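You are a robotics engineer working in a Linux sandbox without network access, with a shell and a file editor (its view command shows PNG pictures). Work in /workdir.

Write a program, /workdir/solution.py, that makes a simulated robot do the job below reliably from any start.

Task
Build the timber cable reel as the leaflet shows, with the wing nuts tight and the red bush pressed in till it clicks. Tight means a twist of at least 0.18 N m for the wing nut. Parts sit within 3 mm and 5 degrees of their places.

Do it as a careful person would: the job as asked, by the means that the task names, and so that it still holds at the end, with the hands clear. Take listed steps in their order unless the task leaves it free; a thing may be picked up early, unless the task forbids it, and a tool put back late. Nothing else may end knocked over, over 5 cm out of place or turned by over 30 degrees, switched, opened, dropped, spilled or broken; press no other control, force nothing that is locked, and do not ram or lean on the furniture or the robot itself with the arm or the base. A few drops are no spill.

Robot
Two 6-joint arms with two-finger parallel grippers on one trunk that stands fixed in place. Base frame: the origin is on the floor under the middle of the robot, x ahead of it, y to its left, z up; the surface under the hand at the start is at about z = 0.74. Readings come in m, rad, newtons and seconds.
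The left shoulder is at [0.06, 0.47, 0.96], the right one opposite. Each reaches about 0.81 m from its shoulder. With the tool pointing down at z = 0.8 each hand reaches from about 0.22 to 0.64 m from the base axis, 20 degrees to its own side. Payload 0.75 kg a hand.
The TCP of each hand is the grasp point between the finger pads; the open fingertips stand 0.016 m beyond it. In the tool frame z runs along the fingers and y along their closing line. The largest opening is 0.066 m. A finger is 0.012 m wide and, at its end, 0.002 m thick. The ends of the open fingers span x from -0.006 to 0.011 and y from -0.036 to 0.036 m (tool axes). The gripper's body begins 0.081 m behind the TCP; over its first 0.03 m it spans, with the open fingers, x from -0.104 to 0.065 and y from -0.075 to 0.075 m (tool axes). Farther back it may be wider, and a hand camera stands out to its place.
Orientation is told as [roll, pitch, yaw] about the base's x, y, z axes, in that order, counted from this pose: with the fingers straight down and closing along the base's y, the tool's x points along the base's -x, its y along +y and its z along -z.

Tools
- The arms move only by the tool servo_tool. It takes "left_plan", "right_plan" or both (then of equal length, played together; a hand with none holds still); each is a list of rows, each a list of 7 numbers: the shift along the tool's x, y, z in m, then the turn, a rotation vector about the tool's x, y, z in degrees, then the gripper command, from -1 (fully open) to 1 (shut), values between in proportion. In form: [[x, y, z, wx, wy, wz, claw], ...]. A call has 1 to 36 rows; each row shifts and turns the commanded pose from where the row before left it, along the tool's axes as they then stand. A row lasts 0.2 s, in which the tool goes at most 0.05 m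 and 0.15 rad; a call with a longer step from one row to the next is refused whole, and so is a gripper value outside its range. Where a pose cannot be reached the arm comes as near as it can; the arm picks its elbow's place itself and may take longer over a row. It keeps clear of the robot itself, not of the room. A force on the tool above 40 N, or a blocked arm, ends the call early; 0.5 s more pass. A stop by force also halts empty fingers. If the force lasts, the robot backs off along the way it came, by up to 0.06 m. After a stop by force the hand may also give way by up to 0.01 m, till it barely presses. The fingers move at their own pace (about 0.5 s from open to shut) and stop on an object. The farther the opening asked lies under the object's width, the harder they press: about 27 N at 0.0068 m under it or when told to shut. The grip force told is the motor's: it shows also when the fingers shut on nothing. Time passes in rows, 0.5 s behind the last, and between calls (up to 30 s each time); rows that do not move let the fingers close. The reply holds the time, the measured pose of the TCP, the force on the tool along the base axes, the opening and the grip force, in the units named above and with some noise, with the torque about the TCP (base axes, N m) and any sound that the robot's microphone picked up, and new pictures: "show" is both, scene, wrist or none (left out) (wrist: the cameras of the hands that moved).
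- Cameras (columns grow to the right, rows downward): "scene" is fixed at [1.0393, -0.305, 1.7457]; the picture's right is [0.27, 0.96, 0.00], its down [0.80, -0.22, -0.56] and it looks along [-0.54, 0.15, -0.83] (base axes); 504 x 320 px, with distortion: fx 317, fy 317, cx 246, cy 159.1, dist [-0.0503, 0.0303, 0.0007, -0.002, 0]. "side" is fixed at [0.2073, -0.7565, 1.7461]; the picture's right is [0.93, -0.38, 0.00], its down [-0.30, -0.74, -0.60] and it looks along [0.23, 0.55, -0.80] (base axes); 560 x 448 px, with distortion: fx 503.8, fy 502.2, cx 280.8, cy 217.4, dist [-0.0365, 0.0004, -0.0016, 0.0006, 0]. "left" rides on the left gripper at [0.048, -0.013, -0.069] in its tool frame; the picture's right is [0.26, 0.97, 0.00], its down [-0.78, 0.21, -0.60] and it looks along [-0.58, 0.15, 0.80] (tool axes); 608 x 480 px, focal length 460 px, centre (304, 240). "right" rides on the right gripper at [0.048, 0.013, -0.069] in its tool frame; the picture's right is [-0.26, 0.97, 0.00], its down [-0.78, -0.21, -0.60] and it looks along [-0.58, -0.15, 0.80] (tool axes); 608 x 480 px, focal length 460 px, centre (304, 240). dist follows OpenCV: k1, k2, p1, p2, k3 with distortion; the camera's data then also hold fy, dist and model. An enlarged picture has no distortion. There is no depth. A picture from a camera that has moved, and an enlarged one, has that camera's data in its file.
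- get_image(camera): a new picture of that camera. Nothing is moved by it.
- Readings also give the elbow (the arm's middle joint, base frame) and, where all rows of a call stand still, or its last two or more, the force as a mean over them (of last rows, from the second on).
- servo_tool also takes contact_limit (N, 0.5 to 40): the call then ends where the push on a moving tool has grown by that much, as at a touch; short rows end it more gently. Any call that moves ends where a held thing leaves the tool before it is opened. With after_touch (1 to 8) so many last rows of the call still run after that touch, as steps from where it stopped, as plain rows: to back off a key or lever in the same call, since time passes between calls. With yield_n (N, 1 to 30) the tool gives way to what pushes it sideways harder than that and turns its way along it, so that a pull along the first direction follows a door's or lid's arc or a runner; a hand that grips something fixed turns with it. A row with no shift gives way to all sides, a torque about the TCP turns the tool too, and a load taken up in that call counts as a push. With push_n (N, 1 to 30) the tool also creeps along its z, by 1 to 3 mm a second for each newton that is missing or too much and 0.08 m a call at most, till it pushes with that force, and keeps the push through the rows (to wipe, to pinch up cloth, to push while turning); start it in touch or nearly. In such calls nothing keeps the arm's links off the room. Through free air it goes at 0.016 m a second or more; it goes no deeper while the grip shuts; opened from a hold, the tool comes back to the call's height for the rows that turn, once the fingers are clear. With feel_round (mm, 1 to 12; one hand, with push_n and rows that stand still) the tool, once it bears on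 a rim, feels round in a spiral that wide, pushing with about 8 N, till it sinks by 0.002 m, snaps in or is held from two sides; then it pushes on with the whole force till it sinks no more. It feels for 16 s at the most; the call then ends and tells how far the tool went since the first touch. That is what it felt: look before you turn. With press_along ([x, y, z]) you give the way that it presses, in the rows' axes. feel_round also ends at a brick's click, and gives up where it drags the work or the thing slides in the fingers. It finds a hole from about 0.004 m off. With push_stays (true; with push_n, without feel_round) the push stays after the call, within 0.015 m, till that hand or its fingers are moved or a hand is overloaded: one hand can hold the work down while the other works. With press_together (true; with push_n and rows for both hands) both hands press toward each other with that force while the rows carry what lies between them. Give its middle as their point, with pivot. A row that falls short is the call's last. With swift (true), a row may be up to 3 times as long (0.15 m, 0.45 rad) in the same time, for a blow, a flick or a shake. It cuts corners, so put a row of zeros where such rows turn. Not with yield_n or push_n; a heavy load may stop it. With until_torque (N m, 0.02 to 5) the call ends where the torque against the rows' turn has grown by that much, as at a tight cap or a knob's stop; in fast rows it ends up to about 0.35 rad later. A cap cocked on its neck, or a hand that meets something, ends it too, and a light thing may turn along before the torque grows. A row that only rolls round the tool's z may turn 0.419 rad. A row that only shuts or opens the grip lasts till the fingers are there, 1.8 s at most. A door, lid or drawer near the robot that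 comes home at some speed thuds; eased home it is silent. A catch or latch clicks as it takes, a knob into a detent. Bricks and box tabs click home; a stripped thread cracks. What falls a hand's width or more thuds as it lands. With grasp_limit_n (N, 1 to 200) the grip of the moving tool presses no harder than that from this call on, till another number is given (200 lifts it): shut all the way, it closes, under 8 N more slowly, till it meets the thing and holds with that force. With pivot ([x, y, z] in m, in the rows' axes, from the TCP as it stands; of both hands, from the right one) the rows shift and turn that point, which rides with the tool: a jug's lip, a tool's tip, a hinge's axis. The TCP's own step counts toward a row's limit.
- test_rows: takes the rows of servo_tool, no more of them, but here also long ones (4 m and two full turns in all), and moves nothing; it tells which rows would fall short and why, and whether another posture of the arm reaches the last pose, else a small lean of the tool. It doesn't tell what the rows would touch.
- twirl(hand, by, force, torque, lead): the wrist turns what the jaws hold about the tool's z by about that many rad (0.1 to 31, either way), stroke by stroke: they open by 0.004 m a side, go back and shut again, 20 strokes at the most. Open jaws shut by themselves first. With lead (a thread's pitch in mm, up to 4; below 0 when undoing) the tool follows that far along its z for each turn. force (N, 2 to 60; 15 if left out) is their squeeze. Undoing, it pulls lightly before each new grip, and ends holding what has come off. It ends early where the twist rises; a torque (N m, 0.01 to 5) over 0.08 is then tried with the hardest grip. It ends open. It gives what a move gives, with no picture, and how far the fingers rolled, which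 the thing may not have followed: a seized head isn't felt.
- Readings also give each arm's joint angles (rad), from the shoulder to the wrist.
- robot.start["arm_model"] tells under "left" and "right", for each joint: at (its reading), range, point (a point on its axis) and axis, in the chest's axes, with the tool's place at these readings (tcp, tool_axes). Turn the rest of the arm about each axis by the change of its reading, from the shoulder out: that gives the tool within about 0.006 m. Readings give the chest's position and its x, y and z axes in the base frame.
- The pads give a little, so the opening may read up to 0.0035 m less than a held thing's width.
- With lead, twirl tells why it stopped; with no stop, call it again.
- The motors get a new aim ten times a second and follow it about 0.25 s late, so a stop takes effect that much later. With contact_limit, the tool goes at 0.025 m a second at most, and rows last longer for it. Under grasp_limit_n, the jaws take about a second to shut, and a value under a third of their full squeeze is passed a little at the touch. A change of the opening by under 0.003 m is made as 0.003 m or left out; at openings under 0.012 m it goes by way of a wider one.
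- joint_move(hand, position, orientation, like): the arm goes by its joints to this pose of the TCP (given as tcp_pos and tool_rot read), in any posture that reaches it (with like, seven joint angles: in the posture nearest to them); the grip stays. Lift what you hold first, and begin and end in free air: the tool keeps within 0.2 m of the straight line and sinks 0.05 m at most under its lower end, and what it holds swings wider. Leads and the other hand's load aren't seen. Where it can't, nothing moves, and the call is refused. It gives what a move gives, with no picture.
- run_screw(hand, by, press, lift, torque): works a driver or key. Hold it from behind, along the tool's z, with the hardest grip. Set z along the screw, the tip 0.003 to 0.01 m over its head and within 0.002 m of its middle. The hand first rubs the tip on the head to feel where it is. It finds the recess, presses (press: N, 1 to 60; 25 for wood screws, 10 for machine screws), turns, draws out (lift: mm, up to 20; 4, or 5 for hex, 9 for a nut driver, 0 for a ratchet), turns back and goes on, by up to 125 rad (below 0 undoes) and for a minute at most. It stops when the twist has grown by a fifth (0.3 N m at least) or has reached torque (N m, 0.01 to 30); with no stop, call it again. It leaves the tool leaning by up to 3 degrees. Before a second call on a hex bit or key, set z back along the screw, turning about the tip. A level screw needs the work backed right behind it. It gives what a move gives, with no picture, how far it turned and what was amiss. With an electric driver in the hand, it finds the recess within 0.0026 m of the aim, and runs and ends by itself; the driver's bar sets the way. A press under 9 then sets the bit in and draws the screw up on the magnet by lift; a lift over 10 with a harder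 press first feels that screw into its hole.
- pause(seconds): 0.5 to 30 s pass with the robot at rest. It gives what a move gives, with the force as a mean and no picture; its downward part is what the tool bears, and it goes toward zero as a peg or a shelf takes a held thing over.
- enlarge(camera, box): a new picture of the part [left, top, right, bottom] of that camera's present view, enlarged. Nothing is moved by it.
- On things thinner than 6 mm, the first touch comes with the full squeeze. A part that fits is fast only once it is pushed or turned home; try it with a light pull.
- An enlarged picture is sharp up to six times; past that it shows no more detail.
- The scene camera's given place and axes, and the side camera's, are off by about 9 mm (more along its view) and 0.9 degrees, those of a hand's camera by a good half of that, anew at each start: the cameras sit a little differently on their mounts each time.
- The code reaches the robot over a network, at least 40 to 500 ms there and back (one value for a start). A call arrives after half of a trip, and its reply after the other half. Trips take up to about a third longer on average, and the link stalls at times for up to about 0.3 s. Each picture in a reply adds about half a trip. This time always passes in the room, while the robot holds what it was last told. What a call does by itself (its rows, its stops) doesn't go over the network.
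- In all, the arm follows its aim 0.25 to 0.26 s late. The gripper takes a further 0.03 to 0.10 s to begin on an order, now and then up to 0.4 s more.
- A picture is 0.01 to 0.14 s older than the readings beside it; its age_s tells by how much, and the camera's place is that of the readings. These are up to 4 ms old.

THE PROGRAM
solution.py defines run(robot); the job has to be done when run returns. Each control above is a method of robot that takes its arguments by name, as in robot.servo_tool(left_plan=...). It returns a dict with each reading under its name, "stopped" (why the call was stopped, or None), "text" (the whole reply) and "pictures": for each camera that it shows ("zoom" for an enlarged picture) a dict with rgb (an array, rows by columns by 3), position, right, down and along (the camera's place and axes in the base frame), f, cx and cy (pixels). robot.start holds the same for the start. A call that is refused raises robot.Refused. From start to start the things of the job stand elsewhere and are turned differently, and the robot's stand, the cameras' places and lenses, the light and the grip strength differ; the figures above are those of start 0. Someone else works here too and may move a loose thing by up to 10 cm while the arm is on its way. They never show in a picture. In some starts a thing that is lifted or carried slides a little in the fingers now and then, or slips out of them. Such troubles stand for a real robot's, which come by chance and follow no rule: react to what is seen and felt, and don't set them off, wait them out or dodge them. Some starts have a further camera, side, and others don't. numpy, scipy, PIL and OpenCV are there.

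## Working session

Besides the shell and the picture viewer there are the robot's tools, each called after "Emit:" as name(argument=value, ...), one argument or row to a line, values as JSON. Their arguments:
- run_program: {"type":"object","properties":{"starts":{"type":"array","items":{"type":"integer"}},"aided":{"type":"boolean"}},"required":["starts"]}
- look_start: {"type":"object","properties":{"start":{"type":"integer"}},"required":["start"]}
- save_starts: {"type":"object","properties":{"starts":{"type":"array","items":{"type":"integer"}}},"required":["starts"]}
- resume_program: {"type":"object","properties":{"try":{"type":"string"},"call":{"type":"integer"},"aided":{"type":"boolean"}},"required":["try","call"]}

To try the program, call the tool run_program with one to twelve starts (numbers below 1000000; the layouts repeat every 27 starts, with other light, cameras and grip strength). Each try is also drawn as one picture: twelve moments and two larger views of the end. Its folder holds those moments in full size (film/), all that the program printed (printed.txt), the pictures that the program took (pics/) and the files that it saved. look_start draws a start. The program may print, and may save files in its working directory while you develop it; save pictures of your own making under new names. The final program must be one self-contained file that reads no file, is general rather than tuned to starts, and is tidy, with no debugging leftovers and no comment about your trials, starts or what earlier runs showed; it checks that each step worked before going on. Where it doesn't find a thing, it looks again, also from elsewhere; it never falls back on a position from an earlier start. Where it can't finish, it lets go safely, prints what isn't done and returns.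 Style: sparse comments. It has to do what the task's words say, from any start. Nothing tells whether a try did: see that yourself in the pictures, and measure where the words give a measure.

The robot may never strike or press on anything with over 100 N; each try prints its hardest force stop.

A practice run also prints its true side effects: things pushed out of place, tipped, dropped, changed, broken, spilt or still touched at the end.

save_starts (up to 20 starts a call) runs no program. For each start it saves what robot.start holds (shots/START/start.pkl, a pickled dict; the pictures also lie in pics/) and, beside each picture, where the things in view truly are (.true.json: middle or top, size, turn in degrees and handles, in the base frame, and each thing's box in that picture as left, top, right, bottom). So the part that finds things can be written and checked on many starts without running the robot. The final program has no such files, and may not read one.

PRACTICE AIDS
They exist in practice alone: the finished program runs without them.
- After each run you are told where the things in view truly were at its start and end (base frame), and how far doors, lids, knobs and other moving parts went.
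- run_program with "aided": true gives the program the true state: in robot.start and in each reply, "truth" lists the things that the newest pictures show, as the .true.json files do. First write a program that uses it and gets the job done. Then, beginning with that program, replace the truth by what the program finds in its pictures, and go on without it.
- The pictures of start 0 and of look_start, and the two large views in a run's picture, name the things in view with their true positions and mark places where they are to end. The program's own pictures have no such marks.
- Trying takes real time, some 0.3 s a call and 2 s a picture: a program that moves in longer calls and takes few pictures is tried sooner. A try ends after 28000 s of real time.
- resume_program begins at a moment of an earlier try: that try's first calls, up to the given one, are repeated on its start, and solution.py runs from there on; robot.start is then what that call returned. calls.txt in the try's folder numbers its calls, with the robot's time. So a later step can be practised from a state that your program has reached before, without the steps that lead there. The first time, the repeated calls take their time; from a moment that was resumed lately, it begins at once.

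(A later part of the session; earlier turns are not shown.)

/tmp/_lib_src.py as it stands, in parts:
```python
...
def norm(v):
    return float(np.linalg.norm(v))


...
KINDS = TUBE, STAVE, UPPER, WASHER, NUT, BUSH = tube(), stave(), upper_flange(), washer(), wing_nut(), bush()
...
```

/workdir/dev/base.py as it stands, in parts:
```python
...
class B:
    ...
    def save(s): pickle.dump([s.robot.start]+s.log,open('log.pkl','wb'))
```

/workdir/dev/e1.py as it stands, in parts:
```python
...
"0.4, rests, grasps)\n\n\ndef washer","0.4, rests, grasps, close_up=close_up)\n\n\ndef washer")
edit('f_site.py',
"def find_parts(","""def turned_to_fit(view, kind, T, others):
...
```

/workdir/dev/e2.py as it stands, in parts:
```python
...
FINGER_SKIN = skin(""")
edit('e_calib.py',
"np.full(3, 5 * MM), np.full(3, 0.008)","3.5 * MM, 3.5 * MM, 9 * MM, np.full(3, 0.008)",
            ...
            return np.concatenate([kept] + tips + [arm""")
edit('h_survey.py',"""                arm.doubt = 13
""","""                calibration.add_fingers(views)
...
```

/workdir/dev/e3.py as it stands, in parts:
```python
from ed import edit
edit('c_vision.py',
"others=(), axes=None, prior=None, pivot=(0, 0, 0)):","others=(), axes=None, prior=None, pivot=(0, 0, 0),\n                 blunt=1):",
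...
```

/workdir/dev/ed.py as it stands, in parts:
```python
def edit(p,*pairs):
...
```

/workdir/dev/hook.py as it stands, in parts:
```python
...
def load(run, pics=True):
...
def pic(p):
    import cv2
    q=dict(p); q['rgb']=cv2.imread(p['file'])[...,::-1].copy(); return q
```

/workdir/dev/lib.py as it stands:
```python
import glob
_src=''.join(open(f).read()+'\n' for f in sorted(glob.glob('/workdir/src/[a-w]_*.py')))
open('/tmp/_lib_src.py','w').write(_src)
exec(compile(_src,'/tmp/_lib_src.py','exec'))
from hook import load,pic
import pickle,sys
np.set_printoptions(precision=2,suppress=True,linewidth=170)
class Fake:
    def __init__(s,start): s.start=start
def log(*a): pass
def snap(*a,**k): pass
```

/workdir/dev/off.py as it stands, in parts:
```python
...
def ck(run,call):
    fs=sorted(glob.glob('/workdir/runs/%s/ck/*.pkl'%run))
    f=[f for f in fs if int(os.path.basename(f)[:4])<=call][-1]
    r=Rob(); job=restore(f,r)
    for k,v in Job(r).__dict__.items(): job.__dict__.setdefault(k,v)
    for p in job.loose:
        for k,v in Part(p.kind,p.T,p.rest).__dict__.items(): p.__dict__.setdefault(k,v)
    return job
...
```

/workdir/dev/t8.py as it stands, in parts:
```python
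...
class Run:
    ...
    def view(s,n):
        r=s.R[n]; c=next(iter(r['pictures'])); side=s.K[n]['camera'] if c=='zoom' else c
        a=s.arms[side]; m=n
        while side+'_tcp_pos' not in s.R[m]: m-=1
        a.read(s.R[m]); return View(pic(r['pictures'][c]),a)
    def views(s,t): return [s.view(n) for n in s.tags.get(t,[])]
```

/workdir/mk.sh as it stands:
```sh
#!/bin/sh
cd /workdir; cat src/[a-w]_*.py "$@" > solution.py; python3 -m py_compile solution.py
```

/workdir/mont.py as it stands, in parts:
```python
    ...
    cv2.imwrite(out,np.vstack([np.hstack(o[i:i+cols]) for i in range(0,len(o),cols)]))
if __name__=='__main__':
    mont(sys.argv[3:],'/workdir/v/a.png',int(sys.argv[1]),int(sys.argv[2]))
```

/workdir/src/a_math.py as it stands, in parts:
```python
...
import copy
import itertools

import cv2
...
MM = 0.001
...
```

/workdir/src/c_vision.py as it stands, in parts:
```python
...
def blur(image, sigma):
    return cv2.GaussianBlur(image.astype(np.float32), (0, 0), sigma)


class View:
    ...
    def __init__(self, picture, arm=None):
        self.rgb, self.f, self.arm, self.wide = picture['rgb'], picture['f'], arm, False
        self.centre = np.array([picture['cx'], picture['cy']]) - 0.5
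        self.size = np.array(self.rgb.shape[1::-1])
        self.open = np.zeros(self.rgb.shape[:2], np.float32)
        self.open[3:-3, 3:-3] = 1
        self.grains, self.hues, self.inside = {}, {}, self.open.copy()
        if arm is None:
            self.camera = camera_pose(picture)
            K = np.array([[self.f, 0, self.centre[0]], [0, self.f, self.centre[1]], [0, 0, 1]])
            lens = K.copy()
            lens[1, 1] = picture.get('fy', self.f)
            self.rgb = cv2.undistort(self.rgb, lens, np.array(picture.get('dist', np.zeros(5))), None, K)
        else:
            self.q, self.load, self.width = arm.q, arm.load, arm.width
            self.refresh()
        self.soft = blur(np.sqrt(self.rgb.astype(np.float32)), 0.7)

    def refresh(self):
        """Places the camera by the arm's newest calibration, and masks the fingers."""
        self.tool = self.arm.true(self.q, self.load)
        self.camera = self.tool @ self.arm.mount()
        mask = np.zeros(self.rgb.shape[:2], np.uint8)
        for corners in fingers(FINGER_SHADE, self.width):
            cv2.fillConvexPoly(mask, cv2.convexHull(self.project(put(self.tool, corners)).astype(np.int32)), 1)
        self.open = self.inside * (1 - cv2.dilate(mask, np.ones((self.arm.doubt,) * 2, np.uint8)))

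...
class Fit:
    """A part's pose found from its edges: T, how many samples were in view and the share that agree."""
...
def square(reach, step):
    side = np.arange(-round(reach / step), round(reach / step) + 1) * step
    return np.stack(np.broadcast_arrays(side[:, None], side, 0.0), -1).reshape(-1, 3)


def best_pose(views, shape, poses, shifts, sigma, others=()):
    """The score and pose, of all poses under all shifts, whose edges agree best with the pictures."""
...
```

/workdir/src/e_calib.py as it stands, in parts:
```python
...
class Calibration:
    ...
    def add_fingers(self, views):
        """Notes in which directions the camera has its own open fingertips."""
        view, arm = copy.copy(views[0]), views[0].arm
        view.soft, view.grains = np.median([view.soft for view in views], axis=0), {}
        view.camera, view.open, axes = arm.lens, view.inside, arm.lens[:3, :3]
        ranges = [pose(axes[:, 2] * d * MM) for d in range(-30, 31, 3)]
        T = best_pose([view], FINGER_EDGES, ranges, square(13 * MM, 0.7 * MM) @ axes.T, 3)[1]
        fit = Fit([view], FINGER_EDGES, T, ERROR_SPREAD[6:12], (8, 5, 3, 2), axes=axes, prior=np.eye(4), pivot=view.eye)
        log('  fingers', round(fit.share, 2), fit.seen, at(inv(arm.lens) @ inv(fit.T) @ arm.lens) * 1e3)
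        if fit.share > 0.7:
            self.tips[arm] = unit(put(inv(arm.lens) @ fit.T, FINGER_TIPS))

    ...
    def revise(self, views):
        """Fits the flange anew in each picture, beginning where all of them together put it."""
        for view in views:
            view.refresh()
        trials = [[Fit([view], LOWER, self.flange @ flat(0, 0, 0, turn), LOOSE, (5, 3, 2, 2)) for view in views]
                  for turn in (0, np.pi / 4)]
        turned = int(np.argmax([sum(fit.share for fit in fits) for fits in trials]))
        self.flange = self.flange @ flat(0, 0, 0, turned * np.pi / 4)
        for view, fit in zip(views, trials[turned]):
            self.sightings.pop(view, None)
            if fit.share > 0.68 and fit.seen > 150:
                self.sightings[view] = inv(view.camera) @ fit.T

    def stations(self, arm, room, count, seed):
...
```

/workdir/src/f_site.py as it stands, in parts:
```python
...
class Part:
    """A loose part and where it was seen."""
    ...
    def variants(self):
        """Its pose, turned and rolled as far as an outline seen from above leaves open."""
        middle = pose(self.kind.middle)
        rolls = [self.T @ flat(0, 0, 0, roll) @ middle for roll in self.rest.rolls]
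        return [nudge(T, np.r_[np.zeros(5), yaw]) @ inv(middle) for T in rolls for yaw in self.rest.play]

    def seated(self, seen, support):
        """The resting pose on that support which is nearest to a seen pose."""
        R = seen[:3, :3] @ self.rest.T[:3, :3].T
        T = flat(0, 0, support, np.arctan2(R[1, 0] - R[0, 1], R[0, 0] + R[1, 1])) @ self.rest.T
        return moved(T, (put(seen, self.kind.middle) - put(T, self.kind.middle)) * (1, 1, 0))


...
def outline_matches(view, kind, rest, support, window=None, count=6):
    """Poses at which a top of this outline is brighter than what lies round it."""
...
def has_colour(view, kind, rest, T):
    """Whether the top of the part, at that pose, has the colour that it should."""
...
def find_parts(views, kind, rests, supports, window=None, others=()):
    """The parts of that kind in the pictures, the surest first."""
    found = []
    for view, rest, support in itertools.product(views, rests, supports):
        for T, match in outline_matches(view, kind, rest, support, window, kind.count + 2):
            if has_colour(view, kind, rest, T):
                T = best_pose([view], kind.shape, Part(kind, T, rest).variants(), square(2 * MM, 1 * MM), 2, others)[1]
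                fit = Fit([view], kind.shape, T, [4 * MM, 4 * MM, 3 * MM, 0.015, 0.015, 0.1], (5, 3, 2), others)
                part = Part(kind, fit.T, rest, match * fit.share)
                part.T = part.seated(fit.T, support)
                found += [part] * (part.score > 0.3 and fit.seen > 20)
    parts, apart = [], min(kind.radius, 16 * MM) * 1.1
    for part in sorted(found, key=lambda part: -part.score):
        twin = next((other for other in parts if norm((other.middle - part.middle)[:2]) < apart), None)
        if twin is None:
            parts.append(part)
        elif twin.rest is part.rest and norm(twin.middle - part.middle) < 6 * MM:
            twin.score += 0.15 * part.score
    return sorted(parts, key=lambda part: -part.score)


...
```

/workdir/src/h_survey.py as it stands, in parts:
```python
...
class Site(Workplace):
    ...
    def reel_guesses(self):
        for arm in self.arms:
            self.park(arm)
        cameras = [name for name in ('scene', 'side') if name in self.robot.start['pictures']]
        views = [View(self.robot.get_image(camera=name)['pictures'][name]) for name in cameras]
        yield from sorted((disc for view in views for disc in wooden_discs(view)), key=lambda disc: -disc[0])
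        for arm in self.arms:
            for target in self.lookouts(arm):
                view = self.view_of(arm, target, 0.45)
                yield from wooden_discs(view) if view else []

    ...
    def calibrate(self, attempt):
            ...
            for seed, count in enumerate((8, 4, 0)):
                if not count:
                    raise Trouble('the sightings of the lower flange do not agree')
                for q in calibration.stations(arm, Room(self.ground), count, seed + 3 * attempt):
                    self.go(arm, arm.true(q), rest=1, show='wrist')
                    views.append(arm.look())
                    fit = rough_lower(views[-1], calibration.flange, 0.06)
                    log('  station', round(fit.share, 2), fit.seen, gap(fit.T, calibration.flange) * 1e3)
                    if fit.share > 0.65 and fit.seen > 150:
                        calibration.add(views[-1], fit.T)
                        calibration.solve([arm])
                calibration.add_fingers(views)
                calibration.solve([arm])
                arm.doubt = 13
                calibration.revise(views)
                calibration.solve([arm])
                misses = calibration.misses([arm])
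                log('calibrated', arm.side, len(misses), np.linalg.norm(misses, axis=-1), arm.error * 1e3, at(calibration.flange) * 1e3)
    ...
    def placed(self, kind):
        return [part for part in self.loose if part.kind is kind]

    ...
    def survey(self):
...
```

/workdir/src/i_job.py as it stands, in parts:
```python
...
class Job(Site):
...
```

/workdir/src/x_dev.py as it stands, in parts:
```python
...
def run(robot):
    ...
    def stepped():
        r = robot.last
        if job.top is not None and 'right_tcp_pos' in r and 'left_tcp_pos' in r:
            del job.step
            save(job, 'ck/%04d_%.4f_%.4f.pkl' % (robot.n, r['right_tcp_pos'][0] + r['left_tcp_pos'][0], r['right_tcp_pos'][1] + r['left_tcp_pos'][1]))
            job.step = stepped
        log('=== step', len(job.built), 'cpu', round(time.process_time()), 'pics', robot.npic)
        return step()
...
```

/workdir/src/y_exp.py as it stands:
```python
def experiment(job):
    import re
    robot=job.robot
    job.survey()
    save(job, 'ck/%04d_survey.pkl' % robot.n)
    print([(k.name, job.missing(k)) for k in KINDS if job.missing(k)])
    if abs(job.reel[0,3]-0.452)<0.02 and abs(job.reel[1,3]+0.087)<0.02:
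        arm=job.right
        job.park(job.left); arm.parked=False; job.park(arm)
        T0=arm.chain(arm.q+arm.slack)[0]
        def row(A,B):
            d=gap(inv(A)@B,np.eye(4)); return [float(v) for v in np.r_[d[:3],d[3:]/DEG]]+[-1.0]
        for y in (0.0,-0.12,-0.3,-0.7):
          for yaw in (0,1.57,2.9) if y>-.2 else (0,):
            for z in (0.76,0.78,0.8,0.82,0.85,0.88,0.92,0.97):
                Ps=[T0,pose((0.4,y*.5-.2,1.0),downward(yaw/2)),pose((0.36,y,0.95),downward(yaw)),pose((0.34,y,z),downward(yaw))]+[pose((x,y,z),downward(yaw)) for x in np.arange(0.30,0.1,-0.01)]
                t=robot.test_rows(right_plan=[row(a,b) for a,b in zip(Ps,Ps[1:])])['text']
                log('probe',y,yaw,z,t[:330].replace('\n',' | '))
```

```bash
cd /workdir/dev; cat > replay.py <<'EOF'
from off import *
import lib,resource
class Replay:
    class Refused(Exception): pass
    def __init__(s,run):
        s.L=load(run); s.n=0; s.start=s.get()
    def get(s):
        r=dict(s.L[s.n][3]); r['pictures']={c:pic(p) for c,p in r['pictures'].items()}; return r
    def __getattr__(s,name):
        def g(**k):
            s.n+=1; assert s.L[s.n][1]==name,(s.n,name); return s.get()
        return g
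def truth(run):
    th=[]
    for n,_,_,r in load(run):
        for t in r.get('truth') or []:
            if not any(t['name']==u['name'] and np.allclose(t['centre'],u['centre'],atol=.002) for u in th): th.append(t)
    return th
if __name__=='__main__':
  for run in sys.argv[1:]:
    r=Replay(run); job=Job(r); t=time.process_time()
    try: job.survey()
    except Exception as e: print(run,'ERR',repr(e)); continue
    os.chdir('/workdir/runs/'+run); save(job,'ck/%04d_survey.pkl'%r.n)
    th=truth(run); out=[]
    for k in KINDS:
        T=[np.array(t['centre']) for t in th if k.name in t['name']]
        P=[p.middle for p in job.placed(k)]
        if T: out.append('%s %d/%d %.0f'%(k.name[:5],len(P),k.count,max(min([norm((p-t)[:2]) for p in P]+[9]) for t in T)*1e3))
    print(run,r.n,out,'cpu %.0f'%(time.process_time()-t),'MB',resource.getrusage(0).ru_maxrss//1024,flush=True)
EOF
(python3 replay.py 024_start27 024_start28 024_start30 024_start31 024_start33 & python3 replay.py 024_start34 024_start35 024_start36 024_start37 024_start38; wait) 2>&1 | tail -14
```

```text
024_start27 35 ['tube 1/1 3', 'stave 8/8 5', 'upper 1/1 4', 'washe 4/4 5', 'wing  4/4 5'] cpu 26 MB 505
024_start34 34 ['tube 1/1 8', 'stave 8/8 11', 'upper 1/1 7', 'washe 4/4 7', 'wing  4/4 11'] cpu 26 MB 476
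024_start28 35 ['tube 1/1 16', 'stave 8/8 10', 'upper 1/1 17', 'washe 4/4 7', 'wing  4/4 7'] cpu 27 MB 505
024_start35 35 ['tube 1/1 3', 'stave 8/8 7', 'upper 1/1 3', 'washe 4/4 5', 'wing  4/4 6'] cpu 26 MB 476
024_start30 34 ['tube 1/1 2', 'stave 8/8 5', 'upper 1/1 2', 'washe 4/4 1', 'wing  4/4 5'] cpu 27 MB 507
024_start36 35 ['tube 1/1 10', 'stave 8/8 10', 'upper 1/1 8', 'washe 4/4 9', 'wing  4/4 11'] cpu 26 MB 478
024_start37 34 ['tube 1/1 7', 'stave 8/8 8', 'upper 1/1 6', 'washe 4/4 6', 'wing  4/4 8'] cpu 26 MB 478
024_start31 52 ['tube 1/1 3', 'stave 8/8 3', 'upper 1/1 3', 'washe 4/4 3', 'wing  4/4 2'] cpu 32 MB 555
024_start38 35 ['tube 1/1 3', 'stave 8/8 7', 'upper 1/1 4', 'washe 4/4 2', 'wing  4/4 5'] cpu 25 MB 478
024_start33 35 ['tube 1/1 3', 'stave 8/8 5', 'upper 1/1 3', 'washe 4/4 1', 'wing  4/4 2'] cpu 25 MB 555
```

```bash
cd /workdir/dev; python3 - <<'EOF'
from ed import edit
edit('c_vision.py',
'''        self.open = np.zeros(self.rgb.shape[:2], np.float32)
        self.open[3:-3, 3:-3] = 1
        self.grains, self.hues, self.inside = {}, {}, self.open.copy()
''','''        self.open, self.grains, self.hues = self.inside(), {}, {}
''',
'''        self.soft = blur(np.sqrt(self.rgb.astype(np.float32)), 0.7)

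''','''
    def inside(self):
        return np.pad(np.ones(self.size[::-1] - 6, np.float32), 3)

    @functools.cached_property
    def soft(self):
        return blur(np.sqrt(self.rgb.astype(np.float32)), 0.7)

    def shed(self):
        """Frees the memory of what can be worked out again."""
        vars(self).pop('soft', None)
        self.grains, self.hues = {}, {}

''',
"self.open = self.inside * (","self.open = self.inside() * (")
edit('a_math.py',"import itertools\n","import functools\nimport itertools\n")
edit('e_calib.py',
"arm.lens, view.inside, arm","arm.lens, view.inside(), arm",
"np.median([view.soft for view in views], axis=0), {}","np.median([view.soft for view in views[:9]], axis=0), {}",
'''            self.sightings.pop(view, None)
''','''            self.sightings.pop(view, None)
            view.shed()
''')
edit('h_survey.py',
'''                    if fit.share > 0.65 and fit.seen > 150:
''','''                    views[-1].shed()
                    if fit.share > 0.65 and fit.seen > 150:
''')
edit('f_site.py',
('''    for view, rest, support in itertools.product(views, rests, supports):''','''    parts, apart = []'''),
'''    for view in views:
        for rest, support in itertools.product(rests, supports):
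            for T, match in outline_matches(view, kind, rest, support, window, kind.count + 2):
                if has_colour(view, kind, rest, T):
                    T = best_pose([view], kind.shape, Part(kind, T, rest).variants(), square(2 * MM, 1 * MM), 2, others)[1]
                    fit = Fit([view], kind.shape, T, [4 * MM, 4 * MM, 3 * MM, 0.015, 0.015, 0.1], (5, 3, 2), others)
                    part = Part(kind, fit.T, rest, match * fit.share)
                    part.T = part.seated(fit.T, support)
                    found += [part] * (part.score > 0.3 and fit.seen > 20)
        view.shed()
''')
edit('y_exp.py',"    job.survey()\n","    del job.step\n    job.survey()\n")
EOF
python3 replay.py 024_start27; cd ..; ./mk.sh src/x_dev.py src/y_exp.py
```

```text
024_start27 35 ['tube 1/1 3', 'stave 8/8 5', 'upper 1/1 4', 'washe 4/4 5', 'wing  4/4 5'] cpu 27 MB 267
```

Emit:
run_program(
  starts=[0,1,29,32,39,40,41,42,43,44],
  aided=true,
)

```text
start 0: the program ran to its end; ended at 154 s after 101 calls; force stops 0; side effects: none; picture: runs/025_start0/film.png
truly, at the start (base frame, m): lower flange middle [0.445, -0.088, 0.803], turned -9.0 degrees; spindle tube middle [0.594, -0.295, 0.797], turned -57.0 degrees; upper flange middle [0.575, -0.482, 0.756], turned -167.0 degrees; stave middle [0.485, 0.107, 0.796], turned -90.0 degrees; stave middle [0.485, 0.159, 0.796], turned -90.0 degrees; stave middle [0.485, 0.211, 0.796], turned -90.0 degrees; stave middle [0.485, 0.263, 0.796], turned -90.0 degrees; stave middle [0.58, 0.107, 0.796], turned -90.0 degrees; stave middle [0.58, 0.159, 0.796], turned -90.0 degrees; stave middle [0.58, 0.211, 0.796], turned -90.0 degrees; stave middle [0.58, 0.263, 0.796], turned -90.0 degrees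; thick washer middle [0.325, 0.095, 0.758], turned -90.0 degrees; thick washer middle [0.325, 0.155, 0.758], turned -90.0 degrees; thick washer middle [0.325, 0.215, 0.758], turned -90.0 degrees; thick washer middle [0.325, 0.275, 0.758], turned -90.0 degrees; wing nut middle [0.301, 0.355, 0.748], turned 60.0 degrees
truly, at the end (base frame, m): lower flange middle [0.445, -0.088, 0.803], turned -9.0 degrees; spindle tube middle [0.594, -0.295, 0.797], turned -57.0 degrees; upper flange middle [0.575, -0.482, 0.756], turned -167.0 degrees; stave middle [0.485, 0.107, 0.796], turned -90.0 degrees; stave middle [0.485, 0.159, 0.796], turned -90.0 degrees; stave middle [0.485, 0.211, 0.796], turned -90.0 degrees; stave middle [0.485, 0.263, 0.796], turned -90.0 degrees; stave middle [0.58, 0.107, 0.796], turned -90.0 degrees; stave middle [0.58, 0.159, 0.796], turned -90.0 degrees; stave middle [0.58, 0.211, 0.796], turned -90.0 degrees; stave middle [0.58, 0.263, 0.796], turned -90.0 degrees; thick washer middle [0.325, 0.095, 0.758], turned -90.0 degrees; thick washer middle [0.325, 0.155, 0.758], turned -90.0 degrees; thick washer middle [0.325, 0.215, 0.758], turned -90.0 degrees; thick washer middle [0.325, 0.275, 0.758], turned -90.0 degrees; wing nut middle [0.301, 0.355, 0.748], turned 60.0 degrees
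[]
built 0 calls 101 pics 35 cpu 29 clock 139.0

start 1: the program ran to its end; ended at 169 s after 48 calls; force stops 0; side effects: none; picture: runs/025_start1/film.png
truly, at the start (base frame, m): lower flange middle [0.362, -0.129, 0.803], turned 6.0 degrees; spindle tube middle [0.592, -0.309, 0.797], turned -75.0 degrees; upper flange middle [0.457, -0.491, 0.756], turned 14.0 degrees; stave middle [0.435, 0.057, 0.796], turned -90.0 degrees; stave middle [0.435, 0.109, 0.796], turned -90.0 degrees; stave middle [0.435, 0.161, 0.796], turned -90.0 degrees; stave middle [0.435, 0.213, 0.796], turned -90.0 degrees; stave middle [0.53, 0.057, 0.796], turned -90.0 degrees; stave middle [0.53, 0.109, 0.796], turned -90.0 degrees; stave middle [0.53, 0.161, 0.796], turned -90.0 degrees; stave middle [0.53, 0.213, 0.796], turned -90.0 degrees; thick washer middle [0.275, 0.045, 0.758], turned -90.0 degrees; thick washer middle [0.275, 0.105, 0.758], turned -90.0 degrees; thick washer middle [0.275, 0.165, 0.758], turned -90.0 degrees; thick washer middle [0.275, 0.225, 0.758], turned -90.0 degrees; wing nut middle [0.468, 0.292, 0.748], turned 108.0 degrees
truly, at the end (base frame, m): lower flange middle [0.362, -0.129, 0.803], turned 6.0 degrees; spindle tube middle [0.592, -0.309, 0.797], turned -75.0 degrees; upper flange middle [0.457, -0.491, 0.756], turned 14.0 degrees; stave middle [0.435, 0.057, 0.796], turned -90.0 degrees; stave middle [0.435, 0.109, 0.796], turned -90.0 degrees; stave middle [0.435, 0.161, 0.796], turned -90.0 degrees; stave middle [0.435, 0.213, 0.796], turned -90.0 degrees; stave middle [0.53, 0.057, 0.796], turned -90.0 degrees; stave middle [0.53, 0.109, 0.796], turned -90.0 degrees; stave middle [0.53, 0.161,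 0.796], turned -90.0 degrees; stave middle [0.53, 0.213, 0.796], turned -90.0 degrees; thick washer middle [0.275, 0.045, 0.758], turned -90.0 degrees; thick washer middle [0.275, 0.105, 0.758], turned -90.0 degrees; thick washer middle [0.275, 0.165, 0.758], turned -90.0 degrees; thick washer middle [0.275, 0.225, 0.758], turned -90.0 degrees; wing nut middle [0.468, 0.292, 0.748], turned 108.0 degrees
[('stave', 2)]
built 0 calls 48 pics 47 cpu 41 clock 168.7

start 29: the program ran to its end; ended at 160 s after 47 calls; force stops 0; side effects: none; picture: runs/025_start29/film.png
truly, at the start (base frame, m): lower flange middle [0.457, -0.185, 0.803], turned -98.0 degrees; spindle tube middle [0.483, -0.374, 0.797], turned -107.0 degrees; upper flange middle [0.397, -0.571, 0.756], turned 63.0 degrees; stave middle [0.435, 0.007, 0.796], turned -90.0 degrees; stave middle [0.435, 0.059, 0.796], turned -90.0 degrees; stave middle [0.435, 0.111, 0.796], turned -90.0 degrees; stave middle [0.435, 0.163, 0.796], turned -90.0 degrees; stave middle [0.53, 0.007, 0.796], turned -90.0 degrees; stave middle [0.53, 0.059, 0.796], turned -90.0 degrees; stave middle [0.53, 0.111, 0.796], turned -90.0 degrees; stave middle [0.53, 0.163, 0.796], turned -90.0 degrees; thick washer middle [0.275, -0.005, 0.758], turned -90.0 degrees; thick washer middle [0.275, 0.055, 0.758], turned -90.0 degrees; thick washer middle [0.275, 0.115, 0.758], turned -90.0 degrees; thick washer middle [0.275, 0.175, 0.758], turned -90.0 degrees; wing nut middle [0.233, 0.238, 0.748], turned 57.0 degrees
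truly, at the end (base frame, m): lower flange middle [0.457, -0.185, 0.803], turned -98.0 degrees; spindle tube middle [0.483, -0.374, 0.797], turned -107.0 degrees; upper flange middle [0.397, -0.571, 0.756], turned 63.0 degrees; stave middle [0.435, 0.007, 0.796], turned -90.0 degrees; stave middle [0.435, 0.059, 0.796], turned -90.0 degrees; stave middle [0.435, 0.111, 0.796], turned -90.0 degrees; stave middle [0.435, 0.163, 0.796], turned -90.0 degrees; stave middle [0.53, 0.007, 0.796], turned -90.0 degrees; stave middle [0.53, 0.059, 0.796], turned -90.0 degrees; stave middle [0.53, 0.111, 0.796], turned -90.0 degrees; stave middle [0.53, 0.163, 0.796], turned -90.0 degrees; thick washer middle [0.275, -0.005, 0.758], turned -90.0 degrees; thick washer middle [0.275, 0.055, 0.758], turned -90.0 degrees; thick washer middle [0.275, 0.115, 0.758], turned -90.0 degrees; thick washer middle [0.275, 0.175, 0.758], turned -90.0 degrees; wing nut middle [0.233, 0.238, 0.748], turned 57.0 degrees
[]
built 0 calls 47 pics 47 cpu 32 clock 159.8

start 32: the program ran to its end; ended at 122 s after 34 calls; force stops 0; side effects: none; picture: runs/025_start32/film.png
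truly, at the start (base frame, m): lower flange middle [0.483, -0.142, 0.803], turned -85.0 degrees; spindle tube middle [0.596, -0.313, 0.797], turned -103.0 degrees; upper flange middle [0.54, -0.539, 0.756], turned -21.0 degrees; stave middle [0.485, 0.057, 0.796], turned -90.0 degrees; stave middle [0.485, 0.109, 0.796], turned -90.0 degrees; stave middle [0.485, 0.161, 0.796], turned -90.0 degrees; stave middle [0.485, 0.213, 0.796], turned -90.0 degrees; stave middle [0.58, 0.057, 0.796], turned -90.0 degrees; stave middle [0.58, 0.109, 0.796], turned -90.0 degrees; stave middle [0.58, 0.161, 0.796], turned -90.0 degrees; stave middle [0.58, 0.213, 0.796], turned -90.0 degrees; thick washer middle [0.325, 0.045, 0.758], turned -90.0 degrees; thick washer middle [0.325, 0.105, 0.758], turned -90.0 degrees; thick washer middle [0.325, 0.165, 0.758], turned -90.0 degrees; thick washer middle [0.325, 0.225, 0.758], turned -90.0 degrees; wing nut middle [0.313, -0.02, 0.748], turned 172.0 degrees
truly, at the end (base frame, m): lower flange middle [0.483, -0.142, 0.803], turned -85.0 degrees; spindle tube middle [0.596, -0.313, 0.797], turned -103.0 degrees; upper flange middle [0.54, -0.539, 0.756], turned -21.0 degrees; stave middle [0.485, 0.057, 0.796], turned -90.0 degrees; stave middle [0.485, 0.109, 0.796], turned -90.0 degrees; stave middle [0.485, 0.161, 0.796], turned -90.0 degrees; stave middle [0.485, 0.213, 0.796], turned -90.0 degrees; stave middle [0.58, 0.057, 0.796], turned -90.0 degrees; stave middle [0.58, 0.109, 0.796], turned -90.0 degrees; stave middle [0.58, 0.161, 0.796], turned -90.0 degrees; stave middle [0.58, 0.213, 0.796], turned -90.0 degrees; thick washer middle [0.325, 0.045, 0.758], turned -90.0 degrees; thick washer middle [0.325,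 0.105, 0.758], turned -90.0 degrees; thick washer middle [0.325, 0.165, 0.758], turned -90.0 degrees; thick washer middle [0.325, 0.225, 0.758], turned -90.0 degrees; wing nut middle [0.313, -0.02, 0.748], turned 172.0 degrees
[]
built 0 calls 34 pics 35 cpu 29 clock 121.5

start 39: the program ran to its end; ended at 113 s after 34 calls; force stops 0; side effects: none; picture: runs/025_start39/film.png
truly, at the start (base frame, m): lower flange middle [0.511, -0.146, 0.803], turned -2.0 degrees; spindle tube middle [0.489, -0.301, 0.797], turned -78.0 degrees; upper flange middle [0.597, -0.549, 0.756], turned 14.0 degrees; stave middle [0.485, 0.057, 0.796], turned -90.0 degrees; stave middle [0.485, 0.109, 0.796], turned -90.0 degrees; stave middle [0.485, 0.161, 0.796], turned -90.0 degrees; stave middle [0.485, 0.213, 0.796], turned -90.0 degrees; stave middle [0.58, 0.057, 0.796], turned -90.0 degrees; stave middle [0.58, 0.109, 0.796], turned -90.0 degrees; stave middle [0.58, 0.161, 0.796], turned -90.0 degrees; stave middle [0.58, 0.213, 0.796], turned -90.0 degrees; thick washer middle [0.325, 0.045, 0.758], turned -90.0 degrees; thick washer middle [0.325, 0.105, 0.758], turned -90.0 degrees; thick washer middle [0.325, 0.165, 0.758], turned -90.0 degrees; thick washer middle [0.325, 0.225, 0.758], turned -90.0 degrees; wing nut middle [0.467, 0.325, 0.748], turned -120.0 degrees
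truly, at the end (base frame, m): lower flange middle [0.511, -0.146, 0.803], turned -2.0 degrees; spindle tube middle [0.489, -0.301, 0.797], turned -78.0 degrees; upper flange middle [0.597, -0.549, 0.756], turned 14.0 degrees; stave middle [0.485, 0.057, 0.796], turned -90.0 degrees; stave middle [0.485, 0.109, 0.796], turned -90.0 degrees; stave middle [0.485, 0.161, 0.796], turned -90.0 degrees; stave middle [0.485, 0.213, 0.796], turned -90.0 degrees; stave middle [0.58, 0.057, 0.796], turned -90.0 degrees; stave middle [0.58, 0.109, 0.796], turned -90.0 degrees; stave middle [0.58, 0.161, 0.796], turned -90.0 degrees; stave middle [0.58, 0.213, 0.796], turned -90.0 degrees; thick washer middle [0.325, 0.045, 0.758], turned -90.0 degrees; thick washer middle [0.325, 0.105, 0.758], turned -90.0 degrees; thick washer middle [0.325, 0.165, 0.758], turned -90.0 degrees; thick washer middle [0.325, 0.225, 0.758], turned -90.0 degrees; wing nut middle [0.467, 0.325, 0.748], turned -120.0 degrees
[]
built 0 calls 34 pics 35 cpu 30 clock 112.6

start 40: the program ran to its end; ended at 120 s after 35 calls; force stops 0; side effects: none; picture: runs/025_start40/film.png
truly, at the start (base frame, m): lower flange middle [0.437, -0.057, 0.803], turned -85.0 degrees; spindle tube middle [0.564, -0.258, 0.797], turned -79.0 degrees; upper flange middle [0.411, -0.462, 0.756], turned 110.0 degrees; stave middle [0.435, 0.157, 0.796], turned -90.0 degrees; stave middle [0.435, 0.209, 0.796], turned -90.0 degrees; stave middle [0.435, 0.261, 0.796], turned -90.0 degrees; stave middle [0.435, 0.313, 0.796], turned -90.0 degrees; stave middle [0.53, 0.157, 0.796], turned -90.0 degrees; stave middle [0.53, 0.209, 0.796], turned -90.0 degrees; stave middle [0.53, 0.261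, 0.796], turned -90.0 degrees; stave middle [0.53, 0.313, 0.796], turned -90.0 degrees; thick washer middle [0.275, 0.145, 0.758], turned -90.0 degrees; thick washer middle [0.275, 0.205, 0.758], turned -90.0 degrees; thick washer middle [0.275, 0.265, 0.758], turned -90.0 degrees; thick washer middle [0.275, 0.325, 0.758], turned -90.0 degrees; wing nut middle [0.349, 0.429, 0.748], turned 5.0 degrees
truly, at the end (base frame, m): lower flange middle [0.437, -0.057, 0.803], turned -85.0 degrees; spindle tube middle [0.564, -0.258, 0.797], turned -79.0 degrees; upper flange middle [0.411, -0.462, 0.756], turned 110.0 degrees; stave middle [0.435, 0.157, 0.796], turned -90.0 degrees; stave middle [0.435, 0.209, 0.796], turned -90.0 degrees; stave middle [0.435, 0.261, 0.796], turned -90.0 degrees; stave middle [0.435, 0.313, 0.796], turned -90.0 degrees; stave middle [0.53, 0.157, 0.796], turned -90.0 degrees; stave middle [0.53, 0.209, 0.796], turned -90.0 degrees; stave middle [0.53, 0.261, 0.796], turned -90.0 degrees; stave middle [0.53, 0.313, 0.796], turned -90.0 degrees; thick washer middle [0.275, 0.145, 0.758], turned -90.0 degrees; thick washer middle [0.275, 0.205, 0.758], turned -90.0 degrees; thick washer middle [0.275, 0.265, 0.758], turned -90.0 degrees; thick washer middle [0.275, 0.325, 0.758], turned -90.0 degrees; wing nut middle [0.349, 0.429, 0.748], turned 5.0 degrees
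[]
built 0 calls 35 pics 35 cpu 29 clock 119.4

start 41: the program ran to its end; ended at 185 s after 48 calls; force stops 0; side effects: none; picture: runs/025_start41/film.png
truly, at the start (base frame, m): lower flange middle [0.388, 0.041, 0.803], turned -87.0 degrees; spindle tube middle [0.58, -0.067, 0.797], turned -59.0 degrees; upper flange middle [0.491, -0.333, 0.756], turned -85.0 degrees; stave middle [0.435, 0.257, 0.796], turned -90.0 degrees; stave middle [0.435, 0.309, 0.796], turned -90.0 degrees; stave middle [0.435, 0.361, 0.796], turned -90.0 degrees; stave middle [0.435, 0.413, 0.796], turned -90.0 degrees; stave middle [0.53, 0.257, 0.796], turned -90.0 degrees; stave middle [0.53, 0.309, 0.796], turned -90.0 degrees; stave middle [0.53, 0.361, 0.796], turned -90.0 degrees; stave middle [0.53, 0.413, 0.796], turned -90.0 degrees; thick washer middle [0.275, 0.245, 0.758], turned -90.0 degrees; thick washer middle [0.275, 0.305, 0.758], turned -90.0 degrees; thick washer middle [0.275, 0.365, 0.758], turned -90.0 degrees; thick washer middle [0.275, 0.425, 0.758], turned -90.0 degrees; wing nut middle [0.326, 0.29, 0.756], turned -169.0 degrees
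truly, at the end (base frame, m): lower flange middle [0.388, 0.041, 0.803], turned -87.0 degrees; spindle tube middle [0.58, -0.067, 0.797], turned -59.0 degrees; upper flange middle [0.491, -0.333, 0.756], turned -85.0 degrees; stave middle [0.435, 0.257, 0.796], turned -90.0 degrees; stave middle [0.435, 0.309, 0.796], turned -90.0 degrees; stave middle [0.435, 0.361, 0.796], turned -90.0 degrees; stave middle [0.435, 0.413, 0.796], turned -90.0 degrees; stave middle [0.53, 0.257, 0.796], turned -90.0 degrees; stave middle [0.53, 0.309, 0.796], turned -90.0 degrees; stave middle [0.53, 0.361, 0.796], turned -90.0 degrees; stave middle [0.53, 0.413, 0.796], turned -90.0 degrees; thick washer middle [0.275, 0.245, 0.758], turned -90.0 degrees; thick washer middle [0.275, 0.305, 0.758], turned -90.0 degrees; thick washer middle [0.275, 0.365, 0.758], turned -90.0 degrees; thick washer middle [0.275, 0.425, 0.758], turned -90.0 degrees; wing nut middle [0.326, 0.29, 0.756], turned -169.0 degrees
[]
built 0 calls 48 pics 47 cpu 39 clock 184.7

start 42: the program ran to its end; ended at 145 s after 101 calls; force stops 0; side effects: none; picture: runs/025_start42/film.png
truly, at the start (base frame, m): lower flange middle [0.446, -0.106, 0.803], turned -92.0 degrees; spindle tube middle [0.557, -0.263, 0.797], turned -111.0 degrees; upper flange middle [0.414, -0.513, 0.756], turned -106.0 degrees; stave middle [0.435, 0.107, 0.796], turned -90.0 degrees; stave middle [0.435, 0.159, 0.796], turned -90.0 degrees; stave middle [0.435, 0.211, 0.796], turned -90.0 degrees; stave middle [0.435, 0.263, 0.796], turned -90.0 degrees; stave middle [0.53, 0.107, 0.796], turned -90.0 degrees; stave middle [0.53, 0.159, 0.796], turned -90.0 degrees; stave middle [0.53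, 0.211, 0.796], turned -90.0 degrees; stave middle [0.53, 0.263, 0.796], turned -90.0 degrees; thick washer middle [0.275, 0.095, 0.758], turned -90.0 degrees; thick washer middle [0.275, 0.155, 0.758], turned -90.0 degrees; thick washer middle [0.275, 0.215, 0.758], turned -90.0 degrees; thick washer middle [0.275, 0.275, 0.758], turned -90.0 degrees; wing nut middle [0.512, 0.062, 0.747], turned 35.0 degrees
truly, at the end (base frame, m): lower flange middle [0.446, -0.106, 0.803], turned -92.0 degrees; spindle tube middle [0.557, -0.263, 0.797], turned -111.0 degrees; upper flange middle [0.414, -0.513, 0.756], turned -106.0 degrees; stave middle [0.435, 0.107, 0.796], turned -90.0 degrees; stave middle [0.435, 0.159, 0.796], turned -90.0 degrees; stave middle [0.435, 0.211, 0.796], turned -90.0 degrees; stave middle [0.435, 0.263, 0.796], turned -90.0 degrees; stave middle [0.53, 0.107, 0.796], turned -90.0 degrees; stave middle [0.53, 0.159, 0.796], turned -90.0 degrees; stave middle [0.53, 0.211, 0.796], turned -90.0 degrees; stave middle [0.53, 0.263, 0.796], turned -90.0 degrees; thick washer middle [0.275, 0.095, 0.758], turned -90.0 degrees; thick washer middle [0.275, 0.155, 0.758], turned -90.0 degrees; thick washer middle [0.275, 0.215, 0.758], turned -90.0 degrees; thick washer middle [0.275, 0.275, 0.758], turned -90.0 degrees; wing nut middle [0.512, 0.062, 0.747], turned 35.0 degrees
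[]
built 0 calls 101 pics 35 cpu 30 clock 139.6

start 43: the program ran to its end; ended at 114 s after 35 calls; force stops 0; side effects: none; picture: runs/025_start43/film.png
truly, at the start (base frame, m): lower flange middle [0.444, -0.107, 0.803], turned -92.0 degrees; spindle tube middle [0.512, -0.302, 0.797], turned -88.0 degrees; upper flange middle [0.508, -0.489, 0.756], turned 75.0 degrees; stave middle [0.435, 0.107, 0.796], turned -90.0 degrees; stave middle [0.435, 0.159, 0.796], turned -90.0 degrees; stave middle [0.435, 0.211, 0.796], turned -90.0 degrees; stave middle [0.435, 0.263, 0.796], turned -90.0 degrees; stave middle [0.53, 0.107, 0.796], turned -90.0 degrees; stave middle [0.53, 0.159, 0.796], turned -90.0 degrees; stave middle [0.53, 0.211, 0.796], turned -90.0 degrees; stave middle [0.53, 0.263, 0.796], turned -90.0 degrees; thick washer middle [0.275, 0.095, 0.758], turned -90.0 degrees; thick washer middle [0.275, 0.155, 0.758], turned -90.0 degrees; thick washer middle [0.275, 0.215, 0.758], turned -90.0 degrees; thick washer middle [0.275, 0.275, 0.758], turned -90.0 degrees; wing nut middle [0.582, 0.375, 0.748], turned 66.0 degrees
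truly, at the end (base frame, m): lower flange middle [0.444, -0.107, 0.803], turned -92.0 degrees; spindle tube middle [0.512, -0.302, 0.797], turned -88.0 degrees; upper flange middle [0.508, -0.489, 0.756], turned 75.0 degrees; stave middle [0.435, 0.107, 0.796], turned -90.0 degrees; stave middle [0.435, 0.159, 0.796], turned -90.0 degrees; stave middle [0.435, 0.211, 0.796], turned -90.0 degrees; stave middle [0.435, 0.263, 0.796], turned -90.0 degrees; stave middle [0.53, 0.107, 0.796], turned -90.0 degrees; stave middle [0.53, 0.159, 0.796], turned -90.0 degrees; stave middle [0.53, 0.211, 0.796], turned -90.0 degrees; stave middle [0.53, 0.263, 0.796], turned -90.0 degrees; thick washer middle [0.275, 0.095, 0.758], turned -90.0 degrees; thick washer middle [0.275, 0.155, 0.758], turned -90.0 degrees; thick washer middle [0.275, 0.215, 0.758], turned -90.0 degrees; thick washer middle [0.275, 0.275, 0.758], turned -90.0 degrees; wing nut middle [0.582, 0.375, 0.748], turned 66.0 degrees
[]
built 0 calls 35 pics 35 cpu 29 clock 114.0

start 44: the program ran to its end; ended at 111 s after 34 calls; force stops 0; side effects: none; picture: runs/025_start44/film.png
truly, at the start (base frame, m): lower flange middle [0.513, -0.205, 0.803], turned -92.0 degrees; spindle tube middle [0.54, -0.417, 0.797], turned -112.0 degrees; upper flange middle [0.522, -0.592, 0.756], turned 8.0 degrees; stave middle [0.485, 0.007, 0.796], turned -90.0 degrees; stave middle [0.485, 0.059, 0.796], turned -90.0 degrees; stave middle [0.485, 0.111, 0.796], turned -90.0 degrees; stave middle [0.485, 0.163, 0.796], turned -90.0 degrees; stave middle [0.58, 0.007, 0.796], turned -90.0 degrees; stave middle [0.58, 0.059, 0.796], turned -90.0 degrees; stave middle [0.58, 0.111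, 0.796], turned -90.0 degrees; stave middle [0.58, 0.163, 0.796], turned -90.0 degrees; thick washer middle [0.325, -0.005, 0.758], turned -90.0 degrees; thick washer middle [0.325, 0.055, 0.758], turned -90.0 degrees; thick washer middle [0.325, 0.115, 0.758], turned -90.0 degrees; thick washer middle [0.325, 0.175, 0.758], turned -90.0 degrees; wing nut middle [0.484, -0.041, 0.748], turned 38.0 degrees
truly, at the end (base frame, m): lower flange middle [0.513, -0.205, 0.803], turned -92.0 degrees; spindle tube middle [0.54, -0.417, 0.797], turned -112.0 degrees; upper flange middle [0.522, -0.592, 0.756], turned 8.0 degrees; stave middle [0.485, 0.007, 0.796], turned -90.0 degrees; stave middle [0.485, 0.059, 0.796], turned -90.0 degrees; stave middle [0.485, 0.111, 0.796], turned -90.0 degrees; stave middle [0.485, 0.163, 0.796], turned -90.0 degrees; stave middle [0.58, 0.007, 0.796], turned -90.0 degrees; stave middle [0.58, 0.059, 0.796], turned -90.0 degrees; stave middle [0.58, 0.111, 0.796], turned -90.0 degrees; stave middle [0.58, 0.163, 0.796], turned -90.0 degrees; thick washer middle [0.325, -0.005, 0.758], turned -90.0 degrees; thick washer middle [0.325, 0.055, 0.758], turned -90.0 degrees; thick washer middle [0.325, 0.115, 0.758], turned -90.0 degrees; wing nut middle [0.321, -0.074, 0.748], turned 22.0 degrees; wing nut middle [0.641, -0.036, 0.748], turned -86.0 degrees
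[]
built 0 calls 34 pics 35 cpu 29 clock 110.9
```

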